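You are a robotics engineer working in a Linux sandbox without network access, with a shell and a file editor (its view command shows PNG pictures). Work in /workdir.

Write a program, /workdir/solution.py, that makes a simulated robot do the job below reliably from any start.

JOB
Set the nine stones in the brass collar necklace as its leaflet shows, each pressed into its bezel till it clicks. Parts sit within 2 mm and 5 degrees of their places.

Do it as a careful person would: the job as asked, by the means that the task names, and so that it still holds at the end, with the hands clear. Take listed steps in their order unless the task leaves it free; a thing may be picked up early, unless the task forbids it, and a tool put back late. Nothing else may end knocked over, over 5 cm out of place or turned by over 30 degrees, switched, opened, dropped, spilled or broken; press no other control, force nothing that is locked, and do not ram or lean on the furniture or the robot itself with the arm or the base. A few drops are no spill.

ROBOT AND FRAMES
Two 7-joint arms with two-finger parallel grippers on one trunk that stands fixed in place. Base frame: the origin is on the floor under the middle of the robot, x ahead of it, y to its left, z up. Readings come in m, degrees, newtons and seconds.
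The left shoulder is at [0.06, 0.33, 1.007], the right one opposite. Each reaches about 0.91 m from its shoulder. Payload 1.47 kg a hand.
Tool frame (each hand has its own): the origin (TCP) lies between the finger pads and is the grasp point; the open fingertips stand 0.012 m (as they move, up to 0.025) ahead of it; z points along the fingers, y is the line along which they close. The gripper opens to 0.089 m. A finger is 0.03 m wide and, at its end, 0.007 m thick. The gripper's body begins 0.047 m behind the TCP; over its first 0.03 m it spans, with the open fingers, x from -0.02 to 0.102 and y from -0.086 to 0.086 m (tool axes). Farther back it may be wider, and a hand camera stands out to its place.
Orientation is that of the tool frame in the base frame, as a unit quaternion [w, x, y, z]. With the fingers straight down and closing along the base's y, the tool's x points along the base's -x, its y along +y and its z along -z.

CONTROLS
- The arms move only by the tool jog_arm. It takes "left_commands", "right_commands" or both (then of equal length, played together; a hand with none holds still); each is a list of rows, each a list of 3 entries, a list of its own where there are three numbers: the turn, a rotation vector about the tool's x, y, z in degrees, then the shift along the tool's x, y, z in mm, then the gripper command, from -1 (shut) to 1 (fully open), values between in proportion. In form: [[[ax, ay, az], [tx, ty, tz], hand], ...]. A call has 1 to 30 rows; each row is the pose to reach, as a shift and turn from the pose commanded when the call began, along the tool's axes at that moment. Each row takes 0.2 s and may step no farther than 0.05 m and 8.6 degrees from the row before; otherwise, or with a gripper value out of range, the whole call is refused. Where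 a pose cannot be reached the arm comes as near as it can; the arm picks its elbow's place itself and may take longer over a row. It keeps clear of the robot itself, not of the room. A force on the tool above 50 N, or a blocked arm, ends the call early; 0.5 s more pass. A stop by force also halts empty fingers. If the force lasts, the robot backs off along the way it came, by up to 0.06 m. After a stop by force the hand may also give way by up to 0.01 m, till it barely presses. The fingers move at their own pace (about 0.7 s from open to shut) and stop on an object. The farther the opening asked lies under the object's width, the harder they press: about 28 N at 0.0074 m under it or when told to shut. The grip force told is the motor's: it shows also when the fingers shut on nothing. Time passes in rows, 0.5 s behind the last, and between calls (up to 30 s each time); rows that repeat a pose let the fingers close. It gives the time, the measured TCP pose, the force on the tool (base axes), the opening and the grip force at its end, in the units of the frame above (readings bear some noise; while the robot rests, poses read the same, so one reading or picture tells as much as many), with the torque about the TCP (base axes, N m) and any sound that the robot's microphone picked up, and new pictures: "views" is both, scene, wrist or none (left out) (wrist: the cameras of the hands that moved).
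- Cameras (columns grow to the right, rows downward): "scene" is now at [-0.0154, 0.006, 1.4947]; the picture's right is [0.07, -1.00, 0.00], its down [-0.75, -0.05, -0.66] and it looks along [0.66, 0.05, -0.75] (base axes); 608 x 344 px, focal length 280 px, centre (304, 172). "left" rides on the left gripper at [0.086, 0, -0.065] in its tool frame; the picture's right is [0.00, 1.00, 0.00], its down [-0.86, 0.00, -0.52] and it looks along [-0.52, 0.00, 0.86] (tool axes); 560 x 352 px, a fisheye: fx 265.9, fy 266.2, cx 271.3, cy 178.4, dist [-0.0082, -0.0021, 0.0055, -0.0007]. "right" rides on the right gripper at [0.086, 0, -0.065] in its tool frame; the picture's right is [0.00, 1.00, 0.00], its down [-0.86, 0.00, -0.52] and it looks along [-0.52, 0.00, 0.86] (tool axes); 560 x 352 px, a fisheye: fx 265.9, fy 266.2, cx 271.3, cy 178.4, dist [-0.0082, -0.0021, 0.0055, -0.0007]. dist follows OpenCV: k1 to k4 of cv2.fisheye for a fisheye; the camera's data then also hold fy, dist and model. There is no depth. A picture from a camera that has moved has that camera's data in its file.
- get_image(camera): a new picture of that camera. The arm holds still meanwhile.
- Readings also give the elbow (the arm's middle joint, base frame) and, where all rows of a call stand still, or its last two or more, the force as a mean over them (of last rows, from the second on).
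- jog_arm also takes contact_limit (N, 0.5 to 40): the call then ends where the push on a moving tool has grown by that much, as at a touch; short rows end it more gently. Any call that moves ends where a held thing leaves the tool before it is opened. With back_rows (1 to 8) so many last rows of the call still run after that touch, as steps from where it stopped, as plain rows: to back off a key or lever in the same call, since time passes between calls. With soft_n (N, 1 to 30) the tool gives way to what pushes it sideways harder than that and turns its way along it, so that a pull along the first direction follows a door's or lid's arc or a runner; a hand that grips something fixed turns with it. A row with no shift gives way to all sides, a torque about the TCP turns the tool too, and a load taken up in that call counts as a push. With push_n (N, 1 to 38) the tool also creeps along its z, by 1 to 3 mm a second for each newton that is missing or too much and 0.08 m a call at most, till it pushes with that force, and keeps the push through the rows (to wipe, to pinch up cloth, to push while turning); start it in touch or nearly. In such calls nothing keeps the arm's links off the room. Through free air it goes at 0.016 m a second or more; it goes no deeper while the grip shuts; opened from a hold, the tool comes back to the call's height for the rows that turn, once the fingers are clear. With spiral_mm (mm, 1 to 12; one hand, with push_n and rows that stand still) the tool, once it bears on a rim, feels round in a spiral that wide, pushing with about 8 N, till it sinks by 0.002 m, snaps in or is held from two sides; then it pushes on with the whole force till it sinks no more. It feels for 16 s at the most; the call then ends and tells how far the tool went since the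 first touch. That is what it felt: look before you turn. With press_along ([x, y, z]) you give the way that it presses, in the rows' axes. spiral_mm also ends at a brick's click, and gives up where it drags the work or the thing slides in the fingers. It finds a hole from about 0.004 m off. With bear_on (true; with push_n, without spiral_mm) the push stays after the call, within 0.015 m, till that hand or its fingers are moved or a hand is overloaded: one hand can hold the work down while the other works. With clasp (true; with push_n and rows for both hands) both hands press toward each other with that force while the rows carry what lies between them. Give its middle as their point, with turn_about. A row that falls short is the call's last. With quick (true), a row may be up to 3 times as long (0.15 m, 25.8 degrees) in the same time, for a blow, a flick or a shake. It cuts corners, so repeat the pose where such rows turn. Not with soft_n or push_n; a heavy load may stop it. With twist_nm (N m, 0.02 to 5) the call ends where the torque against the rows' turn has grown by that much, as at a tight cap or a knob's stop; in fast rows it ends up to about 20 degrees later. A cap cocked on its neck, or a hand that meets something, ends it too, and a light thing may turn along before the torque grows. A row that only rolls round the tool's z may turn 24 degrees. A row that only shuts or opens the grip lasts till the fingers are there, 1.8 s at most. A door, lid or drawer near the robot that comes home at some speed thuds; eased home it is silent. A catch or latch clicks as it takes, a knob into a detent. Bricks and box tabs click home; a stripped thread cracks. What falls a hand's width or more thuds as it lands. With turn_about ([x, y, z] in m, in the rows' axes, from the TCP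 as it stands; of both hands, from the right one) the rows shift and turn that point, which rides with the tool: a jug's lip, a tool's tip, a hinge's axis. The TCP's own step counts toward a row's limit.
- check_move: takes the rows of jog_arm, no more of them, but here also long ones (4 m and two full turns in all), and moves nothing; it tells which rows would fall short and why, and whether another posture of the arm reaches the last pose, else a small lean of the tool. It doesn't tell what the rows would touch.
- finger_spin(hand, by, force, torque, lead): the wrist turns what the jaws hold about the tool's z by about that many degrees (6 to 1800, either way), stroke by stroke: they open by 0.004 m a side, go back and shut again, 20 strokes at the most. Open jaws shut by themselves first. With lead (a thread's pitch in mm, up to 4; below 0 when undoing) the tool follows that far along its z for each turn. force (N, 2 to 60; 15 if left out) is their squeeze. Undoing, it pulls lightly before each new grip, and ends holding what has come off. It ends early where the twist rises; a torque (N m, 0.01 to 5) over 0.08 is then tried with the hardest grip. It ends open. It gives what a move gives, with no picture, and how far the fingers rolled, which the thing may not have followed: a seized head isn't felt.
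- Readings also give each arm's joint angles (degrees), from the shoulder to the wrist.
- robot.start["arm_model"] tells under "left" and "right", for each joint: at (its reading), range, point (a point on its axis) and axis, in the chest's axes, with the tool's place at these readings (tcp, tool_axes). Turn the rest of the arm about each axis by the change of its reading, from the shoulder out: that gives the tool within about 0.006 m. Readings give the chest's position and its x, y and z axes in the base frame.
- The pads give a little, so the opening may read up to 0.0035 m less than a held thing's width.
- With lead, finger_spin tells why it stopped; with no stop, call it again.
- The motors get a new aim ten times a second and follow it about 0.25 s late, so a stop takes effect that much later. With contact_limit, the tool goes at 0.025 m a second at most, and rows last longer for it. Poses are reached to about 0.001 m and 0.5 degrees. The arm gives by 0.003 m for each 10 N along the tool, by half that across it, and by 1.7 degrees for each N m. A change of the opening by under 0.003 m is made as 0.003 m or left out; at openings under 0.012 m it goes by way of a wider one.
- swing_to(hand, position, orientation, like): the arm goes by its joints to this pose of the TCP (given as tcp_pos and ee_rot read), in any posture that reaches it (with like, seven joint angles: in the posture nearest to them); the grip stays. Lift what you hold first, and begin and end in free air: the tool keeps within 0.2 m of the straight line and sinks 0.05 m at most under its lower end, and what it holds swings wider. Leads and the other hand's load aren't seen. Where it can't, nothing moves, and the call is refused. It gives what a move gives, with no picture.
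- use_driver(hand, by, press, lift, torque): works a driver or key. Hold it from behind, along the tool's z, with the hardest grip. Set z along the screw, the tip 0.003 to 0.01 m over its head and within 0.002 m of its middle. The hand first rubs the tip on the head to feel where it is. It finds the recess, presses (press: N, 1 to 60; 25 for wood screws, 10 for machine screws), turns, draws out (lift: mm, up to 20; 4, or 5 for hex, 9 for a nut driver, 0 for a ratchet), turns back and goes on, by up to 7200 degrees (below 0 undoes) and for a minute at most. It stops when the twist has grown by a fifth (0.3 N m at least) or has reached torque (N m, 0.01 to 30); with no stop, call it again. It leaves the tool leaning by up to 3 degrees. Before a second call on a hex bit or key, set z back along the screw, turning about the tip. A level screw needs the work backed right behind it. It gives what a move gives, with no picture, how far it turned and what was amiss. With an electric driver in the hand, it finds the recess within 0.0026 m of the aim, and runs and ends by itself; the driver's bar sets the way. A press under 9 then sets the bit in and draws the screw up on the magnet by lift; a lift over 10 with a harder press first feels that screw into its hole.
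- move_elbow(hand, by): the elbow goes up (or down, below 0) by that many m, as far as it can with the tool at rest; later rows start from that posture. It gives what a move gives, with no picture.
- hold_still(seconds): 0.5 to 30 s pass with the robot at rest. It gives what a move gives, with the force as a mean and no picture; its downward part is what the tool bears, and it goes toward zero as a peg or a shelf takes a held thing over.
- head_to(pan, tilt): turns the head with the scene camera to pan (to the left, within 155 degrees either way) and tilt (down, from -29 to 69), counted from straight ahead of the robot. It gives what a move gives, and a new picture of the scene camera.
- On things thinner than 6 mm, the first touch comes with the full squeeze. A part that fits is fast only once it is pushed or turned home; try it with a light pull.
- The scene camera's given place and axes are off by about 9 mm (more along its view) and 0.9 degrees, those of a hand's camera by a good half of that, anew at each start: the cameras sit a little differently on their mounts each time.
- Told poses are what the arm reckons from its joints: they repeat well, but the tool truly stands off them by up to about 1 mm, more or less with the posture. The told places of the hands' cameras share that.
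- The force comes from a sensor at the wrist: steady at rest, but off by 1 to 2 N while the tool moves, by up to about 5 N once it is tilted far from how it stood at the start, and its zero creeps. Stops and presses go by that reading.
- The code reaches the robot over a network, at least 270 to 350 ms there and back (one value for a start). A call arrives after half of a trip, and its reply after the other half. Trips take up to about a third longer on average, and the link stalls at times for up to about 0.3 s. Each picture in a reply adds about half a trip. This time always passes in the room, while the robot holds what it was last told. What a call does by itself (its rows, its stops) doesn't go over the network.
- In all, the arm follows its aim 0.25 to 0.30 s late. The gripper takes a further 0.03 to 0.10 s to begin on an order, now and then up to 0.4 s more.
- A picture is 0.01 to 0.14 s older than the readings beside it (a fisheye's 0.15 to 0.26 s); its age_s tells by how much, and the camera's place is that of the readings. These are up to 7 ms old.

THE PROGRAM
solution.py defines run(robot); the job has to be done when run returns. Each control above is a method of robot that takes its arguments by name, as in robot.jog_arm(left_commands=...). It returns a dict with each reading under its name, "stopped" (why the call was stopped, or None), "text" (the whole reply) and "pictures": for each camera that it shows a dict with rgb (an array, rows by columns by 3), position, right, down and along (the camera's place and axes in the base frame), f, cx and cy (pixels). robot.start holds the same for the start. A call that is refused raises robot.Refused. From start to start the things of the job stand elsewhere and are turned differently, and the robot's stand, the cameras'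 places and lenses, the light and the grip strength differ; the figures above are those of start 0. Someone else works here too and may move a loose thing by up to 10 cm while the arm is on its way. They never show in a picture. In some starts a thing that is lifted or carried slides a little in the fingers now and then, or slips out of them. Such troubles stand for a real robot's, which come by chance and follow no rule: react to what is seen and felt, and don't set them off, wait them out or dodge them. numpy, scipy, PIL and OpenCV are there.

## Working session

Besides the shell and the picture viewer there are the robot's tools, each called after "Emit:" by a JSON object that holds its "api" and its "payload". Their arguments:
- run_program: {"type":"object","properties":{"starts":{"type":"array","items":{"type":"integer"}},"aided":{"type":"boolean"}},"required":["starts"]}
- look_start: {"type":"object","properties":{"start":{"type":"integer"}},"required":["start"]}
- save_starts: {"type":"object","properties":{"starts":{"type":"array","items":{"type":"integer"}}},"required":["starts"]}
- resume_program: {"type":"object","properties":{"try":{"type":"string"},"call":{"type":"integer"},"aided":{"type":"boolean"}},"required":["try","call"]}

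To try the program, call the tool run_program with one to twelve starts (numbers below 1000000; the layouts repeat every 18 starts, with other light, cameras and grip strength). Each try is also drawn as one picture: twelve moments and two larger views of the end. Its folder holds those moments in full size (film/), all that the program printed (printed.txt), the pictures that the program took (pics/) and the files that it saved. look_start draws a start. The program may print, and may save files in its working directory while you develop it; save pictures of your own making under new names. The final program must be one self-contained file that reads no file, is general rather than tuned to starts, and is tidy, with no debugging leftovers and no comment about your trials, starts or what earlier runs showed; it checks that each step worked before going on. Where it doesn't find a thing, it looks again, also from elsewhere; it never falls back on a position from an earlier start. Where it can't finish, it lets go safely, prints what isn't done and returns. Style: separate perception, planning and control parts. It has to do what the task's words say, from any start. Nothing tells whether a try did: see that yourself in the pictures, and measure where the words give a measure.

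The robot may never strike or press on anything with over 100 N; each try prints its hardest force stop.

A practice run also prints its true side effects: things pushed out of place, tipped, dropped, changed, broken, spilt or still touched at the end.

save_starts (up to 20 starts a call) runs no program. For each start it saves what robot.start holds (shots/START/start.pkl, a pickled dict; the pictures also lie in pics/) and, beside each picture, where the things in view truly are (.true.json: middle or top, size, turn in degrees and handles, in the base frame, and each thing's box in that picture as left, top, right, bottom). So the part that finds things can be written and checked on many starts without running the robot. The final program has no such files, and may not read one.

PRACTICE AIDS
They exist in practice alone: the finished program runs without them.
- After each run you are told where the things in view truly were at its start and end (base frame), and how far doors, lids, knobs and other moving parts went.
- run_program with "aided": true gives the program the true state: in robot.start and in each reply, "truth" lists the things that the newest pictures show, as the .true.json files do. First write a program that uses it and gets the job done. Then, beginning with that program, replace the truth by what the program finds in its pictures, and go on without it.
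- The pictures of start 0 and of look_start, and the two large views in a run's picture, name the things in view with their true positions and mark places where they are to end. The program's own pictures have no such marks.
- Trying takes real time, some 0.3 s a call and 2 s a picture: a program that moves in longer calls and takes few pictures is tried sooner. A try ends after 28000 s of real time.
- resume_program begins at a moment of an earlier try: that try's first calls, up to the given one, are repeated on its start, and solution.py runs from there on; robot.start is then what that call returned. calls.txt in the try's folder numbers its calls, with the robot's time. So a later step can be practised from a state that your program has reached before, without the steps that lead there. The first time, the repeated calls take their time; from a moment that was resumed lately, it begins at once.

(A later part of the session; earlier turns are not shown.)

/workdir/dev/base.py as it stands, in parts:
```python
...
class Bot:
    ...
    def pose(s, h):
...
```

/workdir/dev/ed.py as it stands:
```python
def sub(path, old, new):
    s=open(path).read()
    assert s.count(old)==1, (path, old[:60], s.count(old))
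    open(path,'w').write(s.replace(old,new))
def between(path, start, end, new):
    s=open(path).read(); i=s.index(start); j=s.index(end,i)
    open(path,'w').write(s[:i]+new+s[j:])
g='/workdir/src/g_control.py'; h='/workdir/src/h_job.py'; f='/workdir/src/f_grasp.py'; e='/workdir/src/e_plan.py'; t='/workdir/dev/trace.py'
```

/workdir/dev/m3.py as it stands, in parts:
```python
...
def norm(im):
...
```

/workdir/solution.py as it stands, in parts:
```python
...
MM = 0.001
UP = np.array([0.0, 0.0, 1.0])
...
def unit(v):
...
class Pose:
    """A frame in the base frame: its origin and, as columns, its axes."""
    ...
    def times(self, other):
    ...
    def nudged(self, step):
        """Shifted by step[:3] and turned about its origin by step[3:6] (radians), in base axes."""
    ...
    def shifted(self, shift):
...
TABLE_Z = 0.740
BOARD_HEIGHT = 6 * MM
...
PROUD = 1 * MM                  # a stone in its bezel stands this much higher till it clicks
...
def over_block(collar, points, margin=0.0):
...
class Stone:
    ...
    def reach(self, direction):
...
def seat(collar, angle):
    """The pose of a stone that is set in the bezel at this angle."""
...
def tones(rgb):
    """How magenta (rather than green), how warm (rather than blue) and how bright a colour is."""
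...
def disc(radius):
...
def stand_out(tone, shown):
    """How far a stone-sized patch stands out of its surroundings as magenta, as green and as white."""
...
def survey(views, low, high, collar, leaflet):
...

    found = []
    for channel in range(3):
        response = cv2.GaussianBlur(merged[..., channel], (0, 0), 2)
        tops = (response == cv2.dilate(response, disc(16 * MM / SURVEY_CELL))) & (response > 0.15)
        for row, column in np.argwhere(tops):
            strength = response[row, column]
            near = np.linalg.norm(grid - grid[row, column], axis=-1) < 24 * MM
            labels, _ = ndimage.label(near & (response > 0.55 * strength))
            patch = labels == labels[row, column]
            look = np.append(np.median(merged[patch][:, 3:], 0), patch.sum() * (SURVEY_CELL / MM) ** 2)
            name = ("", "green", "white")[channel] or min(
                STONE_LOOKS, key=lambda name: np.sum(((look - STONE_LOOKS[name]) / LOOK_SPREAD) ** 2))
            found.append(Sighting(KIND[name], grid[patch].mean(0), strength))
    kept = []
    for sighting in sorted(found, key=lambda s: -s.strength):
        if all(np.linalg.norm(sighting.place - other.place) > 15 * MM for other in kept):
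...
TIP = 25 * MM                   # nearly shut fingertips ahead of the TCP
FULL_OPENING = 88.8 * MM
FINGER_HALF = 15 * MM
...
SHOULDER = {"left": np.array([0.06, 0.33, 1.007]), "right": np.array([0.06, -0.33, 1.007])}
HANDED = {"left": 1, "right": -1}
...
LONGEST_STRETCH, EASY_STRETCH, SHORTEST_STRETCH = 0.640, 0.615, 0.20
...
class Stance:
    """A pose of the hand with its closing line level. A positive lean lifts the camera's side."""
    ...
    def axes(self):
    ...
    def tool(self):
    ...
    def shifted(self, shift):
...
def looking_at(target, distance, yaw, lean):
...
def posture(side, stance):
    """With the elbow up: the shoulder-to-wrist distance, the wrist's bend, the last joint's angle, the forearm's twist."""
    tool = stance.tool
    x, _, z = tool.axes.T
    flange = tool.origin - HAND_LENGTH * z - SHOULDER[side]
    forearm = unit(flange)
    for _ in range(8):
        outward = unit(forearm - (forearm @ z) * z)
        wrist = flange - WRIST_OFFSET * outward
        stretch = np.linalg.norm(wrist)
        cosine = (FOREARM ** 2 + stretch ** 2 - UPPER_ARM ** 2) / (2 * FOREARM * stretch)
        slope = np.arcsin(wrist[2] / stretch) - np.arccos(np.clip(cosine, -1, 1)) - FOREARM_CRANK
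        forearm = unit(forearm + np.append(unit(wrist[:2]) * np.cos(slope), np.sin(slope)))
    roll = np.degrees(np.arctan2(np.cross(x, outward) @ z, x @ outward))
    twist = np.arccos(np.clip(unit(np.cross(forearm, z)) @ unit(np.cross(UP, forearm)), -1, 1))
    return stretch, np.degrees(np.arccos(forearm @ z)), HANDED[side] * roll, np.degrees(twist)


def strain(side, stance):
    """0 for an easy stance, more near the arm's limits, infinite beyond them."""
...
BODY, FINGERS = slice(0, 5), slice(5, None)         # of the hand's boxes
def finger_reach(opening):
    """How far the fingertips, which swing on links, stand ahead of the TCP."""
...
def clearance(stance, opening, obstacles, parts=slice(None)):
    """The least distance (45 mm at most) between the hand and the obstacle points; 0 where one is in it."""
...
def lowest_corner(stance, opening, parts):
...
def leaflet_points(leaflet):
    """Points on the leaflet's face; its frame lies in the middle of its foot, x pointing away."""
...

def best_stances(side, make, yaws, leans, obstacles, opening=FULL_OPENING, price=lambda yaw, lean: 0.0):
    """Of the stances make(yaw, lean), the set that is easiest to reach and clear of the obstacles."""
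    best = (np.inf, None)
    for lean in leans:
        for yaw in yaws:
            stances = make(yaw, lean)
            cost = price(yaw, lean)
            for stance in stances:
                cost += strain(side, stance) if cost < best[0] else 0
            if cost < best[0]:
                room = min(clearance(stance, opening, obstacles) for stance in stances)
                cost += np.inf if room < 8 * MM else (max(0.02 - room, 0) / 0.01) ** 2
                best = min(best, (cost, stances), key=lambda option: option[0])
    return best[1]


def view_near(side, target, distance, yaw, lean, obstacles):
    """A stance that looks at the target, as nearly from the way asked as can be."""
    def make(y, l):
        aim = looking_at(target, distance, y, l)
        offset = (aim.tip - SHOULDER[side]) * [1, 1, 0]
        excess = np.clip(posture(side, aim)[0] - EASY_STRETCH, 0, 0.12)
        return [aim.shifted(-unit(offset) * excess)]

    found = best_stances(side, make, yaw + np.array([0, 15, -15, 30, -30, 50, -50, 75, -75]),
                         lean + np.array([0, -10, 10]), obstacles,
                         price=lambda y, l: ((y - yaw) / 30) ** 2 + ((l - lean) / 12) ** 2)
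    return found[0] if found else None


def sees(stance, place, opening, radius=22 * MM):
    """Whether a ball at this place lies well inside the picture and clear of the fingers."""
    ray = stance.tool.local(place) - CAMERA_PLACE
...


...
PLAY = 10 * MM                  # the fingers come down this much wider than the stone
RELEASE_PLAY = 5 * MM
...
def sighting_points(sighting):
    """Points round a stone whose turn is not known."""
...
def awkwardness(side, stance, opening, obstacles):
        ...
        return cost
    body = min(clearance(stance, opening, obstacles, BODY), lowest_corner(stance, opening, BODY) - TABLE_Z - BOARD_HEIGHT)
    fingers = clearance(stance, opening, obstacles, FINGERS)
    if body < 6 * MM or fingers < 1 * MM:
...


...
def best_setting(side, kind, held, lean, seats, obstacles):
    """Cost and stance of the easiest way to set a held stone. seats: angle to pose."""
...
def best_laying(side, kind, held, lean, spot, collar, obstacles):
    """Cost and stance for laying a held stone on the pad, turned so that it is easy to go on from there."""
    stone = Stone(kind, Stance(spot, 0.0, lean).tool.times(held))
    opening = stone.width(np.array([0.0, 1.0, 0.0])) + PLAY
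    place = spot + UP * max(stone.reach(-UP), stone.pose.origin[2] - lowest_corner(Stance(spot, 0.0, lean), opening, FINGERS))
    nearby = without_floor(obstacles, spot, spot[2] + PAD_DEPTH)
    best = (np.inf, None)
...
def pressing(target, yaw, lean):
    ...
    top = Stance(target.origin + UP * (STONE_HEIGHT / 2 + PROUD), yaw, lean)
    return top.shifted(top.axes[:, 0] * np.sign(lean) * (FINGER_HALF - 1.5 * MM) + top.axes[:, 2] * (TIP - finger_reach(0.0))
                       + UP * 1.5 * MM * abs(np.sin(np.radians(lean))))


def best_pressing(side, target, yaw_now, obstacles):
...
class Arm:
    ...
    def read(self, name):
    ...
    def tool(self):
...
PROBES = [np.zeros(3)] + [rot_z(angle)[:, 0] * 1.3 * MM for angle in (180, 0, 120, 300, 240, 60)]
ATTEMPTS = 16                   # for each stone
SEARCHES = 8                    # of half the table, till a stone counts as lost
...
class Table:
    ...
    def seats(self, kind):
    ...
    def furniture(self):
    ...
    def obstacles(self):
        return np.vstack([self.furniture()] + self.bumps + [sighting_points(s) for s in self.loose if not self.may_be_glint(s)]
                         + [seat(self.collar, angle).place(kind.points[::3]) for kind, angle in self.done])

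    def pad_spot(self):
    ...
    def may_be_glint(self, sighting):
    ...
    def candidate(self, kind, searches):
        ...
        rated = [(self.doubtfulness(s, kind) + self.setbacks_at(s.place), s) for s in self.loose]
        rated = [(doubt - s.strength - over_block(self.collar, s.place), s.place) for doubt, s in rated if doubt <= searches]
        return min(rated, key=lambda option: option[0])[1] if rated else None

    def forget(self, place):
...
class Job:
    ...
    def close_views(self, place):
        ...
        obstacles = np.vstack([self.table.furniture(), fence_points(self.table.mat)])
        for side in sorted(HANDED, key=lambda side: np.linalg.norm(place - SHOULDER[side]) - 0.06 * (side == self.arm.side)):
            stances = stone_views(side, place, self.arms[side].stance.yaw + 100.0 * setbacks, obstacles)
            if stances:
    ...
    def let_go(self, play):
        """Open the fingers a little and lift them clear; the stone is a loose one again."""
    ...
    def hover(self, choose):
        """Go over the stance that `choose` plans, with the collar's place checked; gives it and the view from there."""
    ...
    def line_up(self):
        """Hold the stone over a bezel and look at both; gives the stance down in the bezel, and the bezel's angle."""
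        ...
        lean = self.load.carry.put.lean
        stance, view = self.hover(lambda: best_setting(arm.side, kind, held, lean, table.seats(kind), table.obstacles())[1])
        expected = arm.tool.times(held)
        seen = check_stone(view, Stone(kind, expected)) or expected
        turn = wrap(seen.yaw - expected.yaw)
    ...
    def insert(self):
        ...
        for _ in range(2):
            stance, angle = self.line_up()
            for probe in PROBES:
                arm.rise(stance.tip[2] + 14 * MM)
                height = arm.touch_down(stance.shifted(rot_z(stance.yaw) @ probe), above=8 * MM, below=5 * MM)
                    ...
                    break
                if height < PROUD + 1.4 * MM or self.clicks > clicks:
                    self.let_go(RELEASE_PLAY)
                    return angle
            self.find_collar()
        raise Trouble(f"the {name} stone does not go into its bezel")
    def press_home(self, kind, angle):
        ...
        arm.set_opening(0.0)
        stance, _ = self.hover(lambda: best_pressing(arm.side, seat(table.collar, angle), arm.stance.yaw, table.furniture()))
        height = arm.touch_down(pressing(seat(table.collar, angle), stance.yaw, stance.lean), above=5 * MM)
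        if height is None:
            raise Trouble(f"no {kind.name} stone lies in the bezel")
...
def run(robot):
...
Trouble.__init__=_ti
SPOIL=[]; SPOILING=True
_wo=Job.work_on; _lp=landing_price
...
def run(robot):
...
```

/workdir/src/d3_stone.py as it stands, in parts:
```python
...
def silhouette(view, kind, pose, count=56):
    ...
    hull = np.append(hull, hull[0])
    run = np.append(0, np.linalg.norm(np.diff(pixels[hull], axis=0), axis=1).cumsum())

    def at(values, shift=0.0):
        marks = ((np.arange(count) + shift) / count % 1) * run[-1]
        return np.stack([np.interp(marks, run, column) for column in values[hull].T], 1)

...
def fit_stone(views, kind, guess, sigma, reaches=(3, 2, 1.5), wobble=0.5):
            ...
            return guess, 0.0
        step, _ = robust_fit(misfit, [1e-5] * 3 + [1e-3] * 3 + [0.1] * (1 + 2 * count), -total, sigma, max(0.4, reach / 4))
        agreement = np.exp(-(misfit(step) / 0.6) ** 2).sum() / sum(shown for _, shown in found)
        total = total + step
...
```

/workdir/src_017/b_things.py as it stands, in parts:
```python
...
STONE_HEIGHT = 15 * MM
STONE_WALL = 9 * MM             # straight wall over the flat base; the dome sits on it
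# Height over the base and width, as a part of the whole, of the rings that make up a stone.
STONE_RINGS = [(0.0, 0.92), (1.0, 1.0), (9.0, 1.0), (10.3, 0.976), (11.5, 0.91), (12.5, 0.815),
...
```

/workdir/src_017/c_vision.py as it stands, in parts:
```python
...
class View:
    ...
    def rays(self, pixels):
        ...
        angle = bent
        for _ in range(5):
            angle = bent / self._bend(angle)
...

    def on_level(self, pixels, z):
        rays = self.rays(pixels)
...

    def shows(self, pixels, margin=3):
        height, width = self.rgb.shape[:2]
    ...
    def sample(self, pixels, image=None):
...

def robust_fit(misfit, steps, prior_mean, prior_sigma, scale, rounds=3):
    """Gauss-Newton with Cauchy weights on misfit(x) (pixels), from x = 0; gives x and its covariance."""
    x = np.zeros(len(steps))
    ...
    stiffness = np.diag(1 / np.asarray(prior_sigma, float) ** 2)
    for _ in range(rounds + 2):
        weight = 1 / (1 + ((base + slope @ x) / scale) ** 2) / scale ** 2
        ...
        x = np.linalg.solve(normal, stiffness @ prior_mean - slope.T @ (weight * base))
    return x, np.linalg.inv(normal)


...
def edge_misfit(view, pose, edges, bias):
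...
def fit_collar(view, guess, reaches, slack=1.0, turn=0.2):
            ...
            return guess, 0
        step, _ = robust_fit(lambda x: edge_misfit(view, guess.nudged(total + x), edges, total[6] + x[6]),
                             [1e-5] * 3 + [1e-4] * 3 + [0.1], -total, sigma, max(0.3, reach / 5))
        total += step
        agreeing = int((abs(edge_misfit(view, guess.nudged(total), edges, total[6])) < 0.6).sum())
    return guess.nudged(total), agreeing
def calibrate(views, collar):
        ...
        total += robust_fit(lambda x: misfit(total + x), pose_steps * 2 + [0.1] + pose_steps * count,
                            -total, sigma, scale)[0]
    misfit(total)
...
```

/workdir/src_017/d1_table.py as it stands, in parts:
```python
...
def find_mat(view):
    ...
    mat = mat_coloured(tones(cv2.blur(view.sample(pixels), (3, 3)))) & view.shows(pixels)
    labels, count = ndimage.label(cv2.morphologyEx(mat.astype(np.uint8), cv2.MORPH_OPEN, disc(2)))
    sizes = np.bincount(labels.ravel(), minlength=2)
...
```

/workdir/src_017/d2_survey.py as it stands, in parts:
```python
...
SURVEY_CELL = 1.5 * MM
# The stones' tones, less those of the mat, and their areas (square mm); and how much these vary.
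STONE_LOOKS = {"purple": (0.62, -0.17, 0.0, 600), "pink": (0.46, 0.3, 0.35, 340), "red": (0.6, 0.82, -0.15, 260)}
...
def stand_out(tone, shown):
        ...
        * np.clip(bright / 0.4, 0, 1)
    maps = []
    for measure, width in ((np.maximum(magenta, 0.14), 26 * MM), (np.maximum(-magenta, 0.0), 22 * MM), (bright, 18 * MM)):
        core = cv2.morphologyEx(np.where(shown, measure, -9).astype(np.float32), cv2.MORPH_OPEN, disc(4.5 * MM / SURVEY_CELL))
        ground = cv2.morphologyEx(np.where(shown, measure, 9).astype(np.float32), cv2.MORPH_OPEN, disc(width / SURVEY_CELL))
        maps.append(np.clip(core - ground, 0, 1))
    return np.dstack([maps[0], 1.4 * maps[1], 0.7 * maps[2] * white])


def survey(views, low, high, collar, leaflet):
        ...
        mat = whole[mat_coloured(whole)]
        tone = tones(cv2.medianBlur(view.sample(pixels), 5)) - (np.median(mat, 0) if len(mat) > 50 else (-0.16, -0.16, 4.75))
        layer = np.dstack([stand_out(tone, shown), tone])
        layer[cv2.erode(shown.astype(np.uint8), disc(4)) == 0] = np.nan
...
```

```bash
cd /workdir && rm -rf src_019 && cp -r src src_019 && cd dev && python3 - <<'EOF'
from ed import *
c='/workdir/src/c_vision.py'; d2='/workdir/src/d2_survey.py'; d3='/workdir/src/d3_stone.py'
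sub(t,'SPOILING=True','SPOILING=False')
sub(h,'ATTEMPTS = 16 ','ATTEMPTS = 24 ')
sub(h,'''            stance, angle = self.line_up()
            for probe in PROBES:''','''            stance, angle = self.line_up()
            highest = 0.0
            for probe in PROBES:''')
sub(h,'''                if height < PROUD + 1.4 * MM or self.clicks > clicks:
                    self.let_go(RELEASE_PLAY)
                    return angle
''','''                if height < np.clip(highest - 2 * MM, PROUD + 1.4 * MM, PROUD + 2.2 * MM) or self.clicks > clicks:
                    self.let_go(RELEASE_PLAY)
                    return angle
                highest = max(highest, height)
''')
# robust_fit
sub(c,'from x = 0; gives x and its covariance."""','from x = 0, with a Gaussian prior on x."""')
sub(c,'prior_sigma, scale, rounds=3):','prior_sigma, scale):')
sub(c,'for _ in range(rounds + 2):','for _ in range(5):')
sub(c,'    return x, np.linalg.inv(normal)\n','    return x\n')
sub(c,'''        step, _ = robust_fit(lambda x: edge_misfit(view, guess.nudged(total + x), edges, total[6] + x[6]),
                             [1e-5] * 3 + [1e-4] * 3 + [0.1], -total, sigma, max(0.3, reach / 5))
        total += step
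''','''        total += robust_fit(lambda x: edge_misfit(view, guess.nudged(total + x), edges, total[6] + x[6]),
                            [1e-5] * 3 + [1e-4] * 3 + [0.1], -total, sigma, max(0.3, reach / 5))
''')
sub(c,'-total, sigma, scale)[0]','-total, sigma, scale)')
sub(d3,'''        step, _ = robust_fit(misfit, [1e-5] * 3 + [1e-3] * 3 + [0.1] * (1 + 2 * count), -total, sigma, max(0.4, reach / 4))
''','''        step = robust_fit(misfit, [1e-5] * 3 + [1e-3] * 3 + [0.1] * (1 + 2 * count), -total, sigma, max(0.4, reach / 4))
''')
sub(d2,'''    maps = []
    for measure, width in ((np.maximum(magenta, 0.14), 26 * MM), (np.maximum(-magenta, 0.0), 22 * MM), (bright, 18 * MM)):
        core = cv2.morphologyEx(np.where(shown, measure, -9).astype(np.float32), cv2.MORPH_OPEN, disc(4.5 * MM / SURVEY_CELL))
        ground = cv2.morphologyEx(np.where(shown, measure, 9).astype(np.float32), cv2.MORPH_OPEN, disc(width / SURVEY_CELL))
        maps.append(np.clip(core - ground, 0, 1))
    return np.dstack([maps[0], 1.4 * maps[1], 0.7 * maps[2] * white])
''','''
    def opened(measure, unseen, radius):
        image = np.where(shown, measure, unseen).astype(np.float32)
        return cv2.morphologyEx(image, cv2.MORPH_OPEN, disc(radius / SURVEY_CELL))

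    def contrast(measure, surroundings):
        return np.clip(opened(measure, -9, 4.5 * MM) - opened(measure, 9, surroundings), 0, 1)

    return np.dstack([contrast(np.maximum(magenta, 0.14), 26 * MM), 1.4 * contrast(np.maximum(-magenta, 0.0), 22 * MM),
                      0.7 * contrast(bright, 18 * MM) * white])
''')
sub(d2,'''        tone = tones(cv2.medianBlur(view.sample(pixels), 5)) - (np.median(mat, 0) if len(mat) > 50 else (-0.16, -0.16, 4.75))
''','''        tone = tones(cv2.medianBlur(view.sample(pixels), 5)) - (np.median(mat, 0) if len(mat) > 50 else MAT_TONE)
''')
sub(d2,'''# The stones' tones, less''','''MAT_TONE = (-0.16, -0.16, 4.75)
# The stones' tones, less''')
sub(e,'''"""With the elbow up: the shoulder-to-wrist distance, the wrist's bend, the last joint's angle, the forearm's twist."""''',
 '''"""With the elbow up: shoulder-to-wrist distance, the wrist's bend, the last joint's angle, the forearm's twist."""''')
sub(f,'''    body = min(clearance(stance, opening, obstacles, BODY), lowest_corner(stance, opening, BODY) - TABLE_Z - BOARD_HEIGHT)
''','''    over_boards = lowest_corner(stance, opening, BODY) - TABLE_Z - BOARD_HEIGHT
    body = min(clearance(stance, opening, obstacles, BODY), over_boards)
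''')
sub(f,'''    stone = Stone(kind, Stance(spot, 0.0, lean).tool.times(held))
    opening = stone.width(np.array([0.0, 1.0, 0.0])) + PLAY
    place = spot + UP * max(stone.reach(-UP), stone.pose.origin[2] - lowest_corner(Stance(spot, 0.0, lean), opening, FINGERS))
''','''    probe = Stance(spot, 0.0, lean)
    stone = Stone(kind, probe.tool.times(held))
    opening = stone.width(np.array([0.0, 1.0, 0.0])) + PLAY
    place = spot + UP * max(stone.reach(-UP), stone.pose.origin[2] - lowest_corner(probe, opening, FINGERS))
''')
sub(f,'''    return top.shifted(top.axes[:, 0] * np.sign(lean) * (FINGER_HALF - 1.5 * MM) + top.axes[:, 2] * (TIP - finger_reach(0.0))
                       + UP * 1.5 * MM * abs(np.sin(np.radians(lean))))
''','''    to_edge = top.axes[:, 0] * np.sign(lean) * (FINGER_HALF - 1.5 * MM)
    to_tip = top.axes[:, 2] * (TIP - finger_reach(0.0))
    return top.shifted(to_edge + to_tip + UP * 1.5 * MM * abs(np.sin(np.radians(lean))))
''')
sub(h,'''        return np.vstack([self.furniture()] + self.bumps + [sighting_points(s) for s in self.loose if not self.may_be_glint(s)]
                         + [seat(self.collar, angle).place(kind.points[::3]) for kind, angle in self.done])
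''','''        loose = [sighting_points(s) for s in self.loose if not self.may_be_glint(s)]
        fast = [seat(self.collar, angle).place(kind.points[::3]) for kind, angle in self.done]
        return np.vstack([self.furniture()] + self.bumps + loose + fast)
''')
sub(h,'''        rated = [(doubt - s.strength - over_block(self.collar, s.place), s.place) for doubt, s in rated if doubt <= searches]
''','''        rated = [(doubt - s.strength - over_block(self.collar, s.place), s.place)
                 for doubt, s in rated if doubt <= searches]
''')
sub(h,'''        for side in sorted(HANDED, key=lambda side: np.linalg.norm(place - SHOULDER[side]) - 0.06 * (side == self.arm.side)):
''','''        distances = {side: np.linalg.norm(place - SHOULDER[side]) - 0.06 * (side == self.arm.side) for side in HANDED}
        for side in sorted(distances, key=distances.get):
''')
sub(h,'''        stance, view = self.hover(lambda: best_setting(arm.side, kind, held, lean, table.seats(kind), table.obstacles())[1])
''','''        stance, view = self.hover(lambda: best_setting(arm.side, kind, held, lean, table.seats(kind),
                                                       table.obstacles())[1])
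''')
sub(h,'''        stance, _ = self.hover(lambda: best_pressing(arm.side, seat(table.collar, angle), arm.stance.yaw, table.furniture()))
''','''        stance, _ = self.hover(lambda: best_pressing(arm.side, seat(table.collar, angle), arm.stance.yaw,
                                                     table.furniture()))
''')
sub(e,'''    def make(y, l):
        aim = looking_at(target, distance, y, l)
''','''    def make(any_yaw, any_lean):
        aim = looking_at(target, distance, any_yaw, any_lean)
''')
sub(e,'''    found = best_stances(side, make, yaw + np.array([0, 15, -15, 30, -30, 50, -50, 75, -75]),
                         lean + np.array([0, -10, 10]), obstacles,
                         price=lambda y, l: ((y - yaw) / 30) ** 2 + ((l - lean) / 12) ** 2)
    return found[0] if found else None
''','''PLACEHOLDER''')
between(e,'def best_stances(','def sees(','''def view_near(side, target, distance, yaw, lean, obstacles):
    """A stance that looks at the target, as nearly from the way asked as can be, or None."""
    best = (np.inf, None)
    for tip, turn in product((0, -10, 10), (0, 15, -15, 30, -30, 50, -50, 75, -75)):
        stance = looking_at(target, distance, yaw + turn, lean + tip)
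        excess = np.clip(posture(side, stance)[0] - EASY_STRETCH, 0, 0.12)
        stance = stance.shifted(-unit((stance.tip - SHOULDER[side]) * [1, 1, 0]) * excess)
        cost = (turn / 30) ** 2 + (tip / 12) ** 2 + strain(side, stance)
        if cost < best[0]:
            room = clearance(stance, FULL_OPENING, obstacles)
            cost += np.inf if room < 8 * MM else (max(0.02 - room, 0) / 0.01) ** 2
            best = min(best, (cost, stance), key=lambda option: option[0])
    return best[1]


''')
EOF
cd /workdir; grep -n "best_stances" src/*.py; awk 'length>120{print FILENAME": "FNR": "length}' src/*.py; ./build.sh final
cat > dev/lint.py <<'EOF'
import ast,re,collections
s=open('/workdir/solution.py').read(); t=ast.parse(s)
names=collections.Counter(re.findall(r'[A-Za-z_][A-Za-z_0-9]*',s))
for n in ast.walk(t):
    if isinstance(n,(ast.FunctionDef,ast.ClassDef)) and names[n.name]<2 and not n.name.startswith('__'): print('unused def',n.name)
    if isinstance(n,(ast.Import,ast.ImportFrom)):
        for a in n.names:
            if names[a.asname or a.name]<2: print('unused import',a.name)
for n in t.body:
    if isinstance(n,ast.Assign):
        for x in ast.walk(n.targets[0]):
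            if isinstance(x,ast.Name) and names[x.id]<2: print('unused const',x.id)
glob=set()
for n in t.body:
    if isinstance(n,(ast.FunctionDef,ast.ClassDef)): glob.add(n.name)
    elif isinstance(n,ast.Assign): glob|={x.id for x in ast.walk(n.targets[0]) if isinstance(x,ast.Name)}
    elif isinstance(n,(ast.Import,ast.ImportFrom)): glob|={a.asname or a.name for a in n.names}
import builtins
def fn(f):
    st={x.id for x in ast.walk(f) if isinstance(x,ast.Name) and isinstance(x.ctx,ast.Store)}
    ar={a.arg for x in ast.walk(f) if isinstance(x,ast.arguments) for a in x.args+([x.kwarg] if x.kwarg else [])+([x.vararg] if x.vararg else [])}
    ar|={x.name for x in ast.walk(f) if isinstance(x,ast.FunctionDef) and x is not f}|{x.name for x in ast.walk(f) if isinstance(x,ast.ExceptHandler) and x.name}
    ld={x.id for x in ast.walk(f) if isinstance(x,ast.Name) and isinstance(x.ctx,ast.Load)}
    for x in (st|ar)-ld-{'_','self'}: print('unused local',f.name,x)
    for x in ld-st-ar-glob-set(dir(builtins)): print('UNDEFINED',f.name,x)
    for x in (st|ar)&glob: print('shadows',f.name,x)
for n in t.body:
    if isinstance(n,ast.FunctionDef): fn(n)
    if isinstance(n,ast.ClassDef):
        for m in n.body:
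            if isinstance(m,ast.FunctionDef): fn(m)
L=s.split('\n')
for i,l in enumerate(L):
    if l.rstrip()!=l: print('trailing',i+1)
    if i>2 and l and not l[0].isspace() and (l.startswith(('def ','class ','@dataclass','# ====','# ----'))):
        k=0
        while not L[i-1-k]: k+=1
        if k not in(2,) and not L[i-1].startswith(('@','#')) and not (k==1 and L[i-2].startswith('#')): print('blank',i+1,k,l[:40])
EOF
python3 dev/lint.py; tail -c 100 solution.py | od -c | tail -3
```

```text
1991 solution.py
unused def on_level
unused const STONE_WALL
unused local find_mat count
shadows silhouette run
0000120   e       s   t   o   n   e   s       a   r   e       s   e   t
0000140   .   "   )  \n
0000144
```

```bash
cd /workdir/dev && python3 - <<'EOF'
from ed import *
c='/workdir/src/c_vision.py'; d1='/workdir/src/d1_table.py'; d3='/workdir/src/d3_stone.py'; b='/workdir/src/b_things.py'
between(c,'    def on_level(','    def shows(','')
sub(b,'STONE_WALL = 9 * MM             # straight wall over the flat base; the dome sits on it\n','')
sub(b,'# Height over the base and width, as a part of the whole, of the rings that make up a stone.','# The rings that make up a stone (flat base, straight wall, dome): height in mm, and width as a part of the whole.')
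sub(d1,'labels, count = ndimage.label(','labels, _ = ndimage.label(')
sub(d3,'    run = np.append(0,','    way = np.append(0,')
sub(d3,'* run[-1]','* way[-1]')
sub(d3,'np.interp(marks, run, column)','np.interp(marks, way, column)')
EOF
cd /workdir; ./build.sh final; python3 dev/lint.py; grep -n "def view_near" -A16 solution.py; timeout 200 python3 - <<'EOF'
import importlib.util, numpy as np, glob
def load(d):
    ns={'__name__':'m'}
    import types,sys
    m=types.ModuleType('m'+d); sys.modules['m'+d]=m
    exec(''.join(open(f).read() for f in sorted(glob.glob(d+'/[a-h]*.py'))),m.__dict__); return m
A,B=load('src'),load('src_019')
rng=np.random.default_rng(0); bad=0
for i in range(150):
    side=['left','right'][i%2]; t=np.array([rng.uniform(.35,.7),rng.uniform(-.3,.3),.74]); a=(side,t,rng.uniform(.2,.4),rng.uniform(-180,180),rng.uniform(-10,25))
    obs=A.leaflet_points(A.Pose(np.array([.72,0,.74]),np.eye(3)))
    x,y=A.view_near(*a,obs),B.view_near(*a,obs)
    if (x is None)!=(y is None) or (x is not None and (abs(x.tip-y.tip).max()>1e-9 or abs(x.yaw-y.yaw)>1e-9)): bad+=1
print('view_near differs',bad)
tone=rng.normal(size=(80,80,3)).astype(np.float32); import cv2; tone=cv2.blur(tone,(9,9))*4; sh=rng.random((80,80))>0.002
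print(abs(A.stand_out(tone,sh)-B.stand_out(tone,sh)).max())
EOF
```

```text
1986 solution.py
unused def run
982:def view_near(side, target, distance, yaw, lean, obstacles):
983-    """A stance that looks at the target, as nearly from the way asked as can be, or None."""
984-    best = (np.inf, None)
985-    for tip, turn in product((0, -10, 10), (0, 15, -15, 30, -30, 50, -50, 75, -75)):
986-        stance = looking_at(target, distance, yaw + turn, lean + tip)
987-        excess = np.clip(posture(side, stance)[0] - EASY_STRETCH, 0, 0.12)
988-        stance = stance.shifted(-unit((stance.tip - SHOULDER[side]) * [1, 1, 0]) * excess)
989-        cost = (turn / 30) ** 2 + (tip / 12) ** 2 + strain(side, stance)
990-        if cost < best[0]:
991-            room = clearance(stance, FULL_OPENING, obstacles)
992-            cost += np.inf if room < 8 * MM else (max(0.02 - room, 0) / 0.01) ** 2
993-            best = min(best, (cost, stance), key=lambda option: option[0])
994-    return best[1]
995-
996-
997-def sees(stance, place, opening, radius=22 * MM):
998-    """Whether a ball at this place lies well inside the picture and clear of the fingers."""
view_near differs 0
0.0
```

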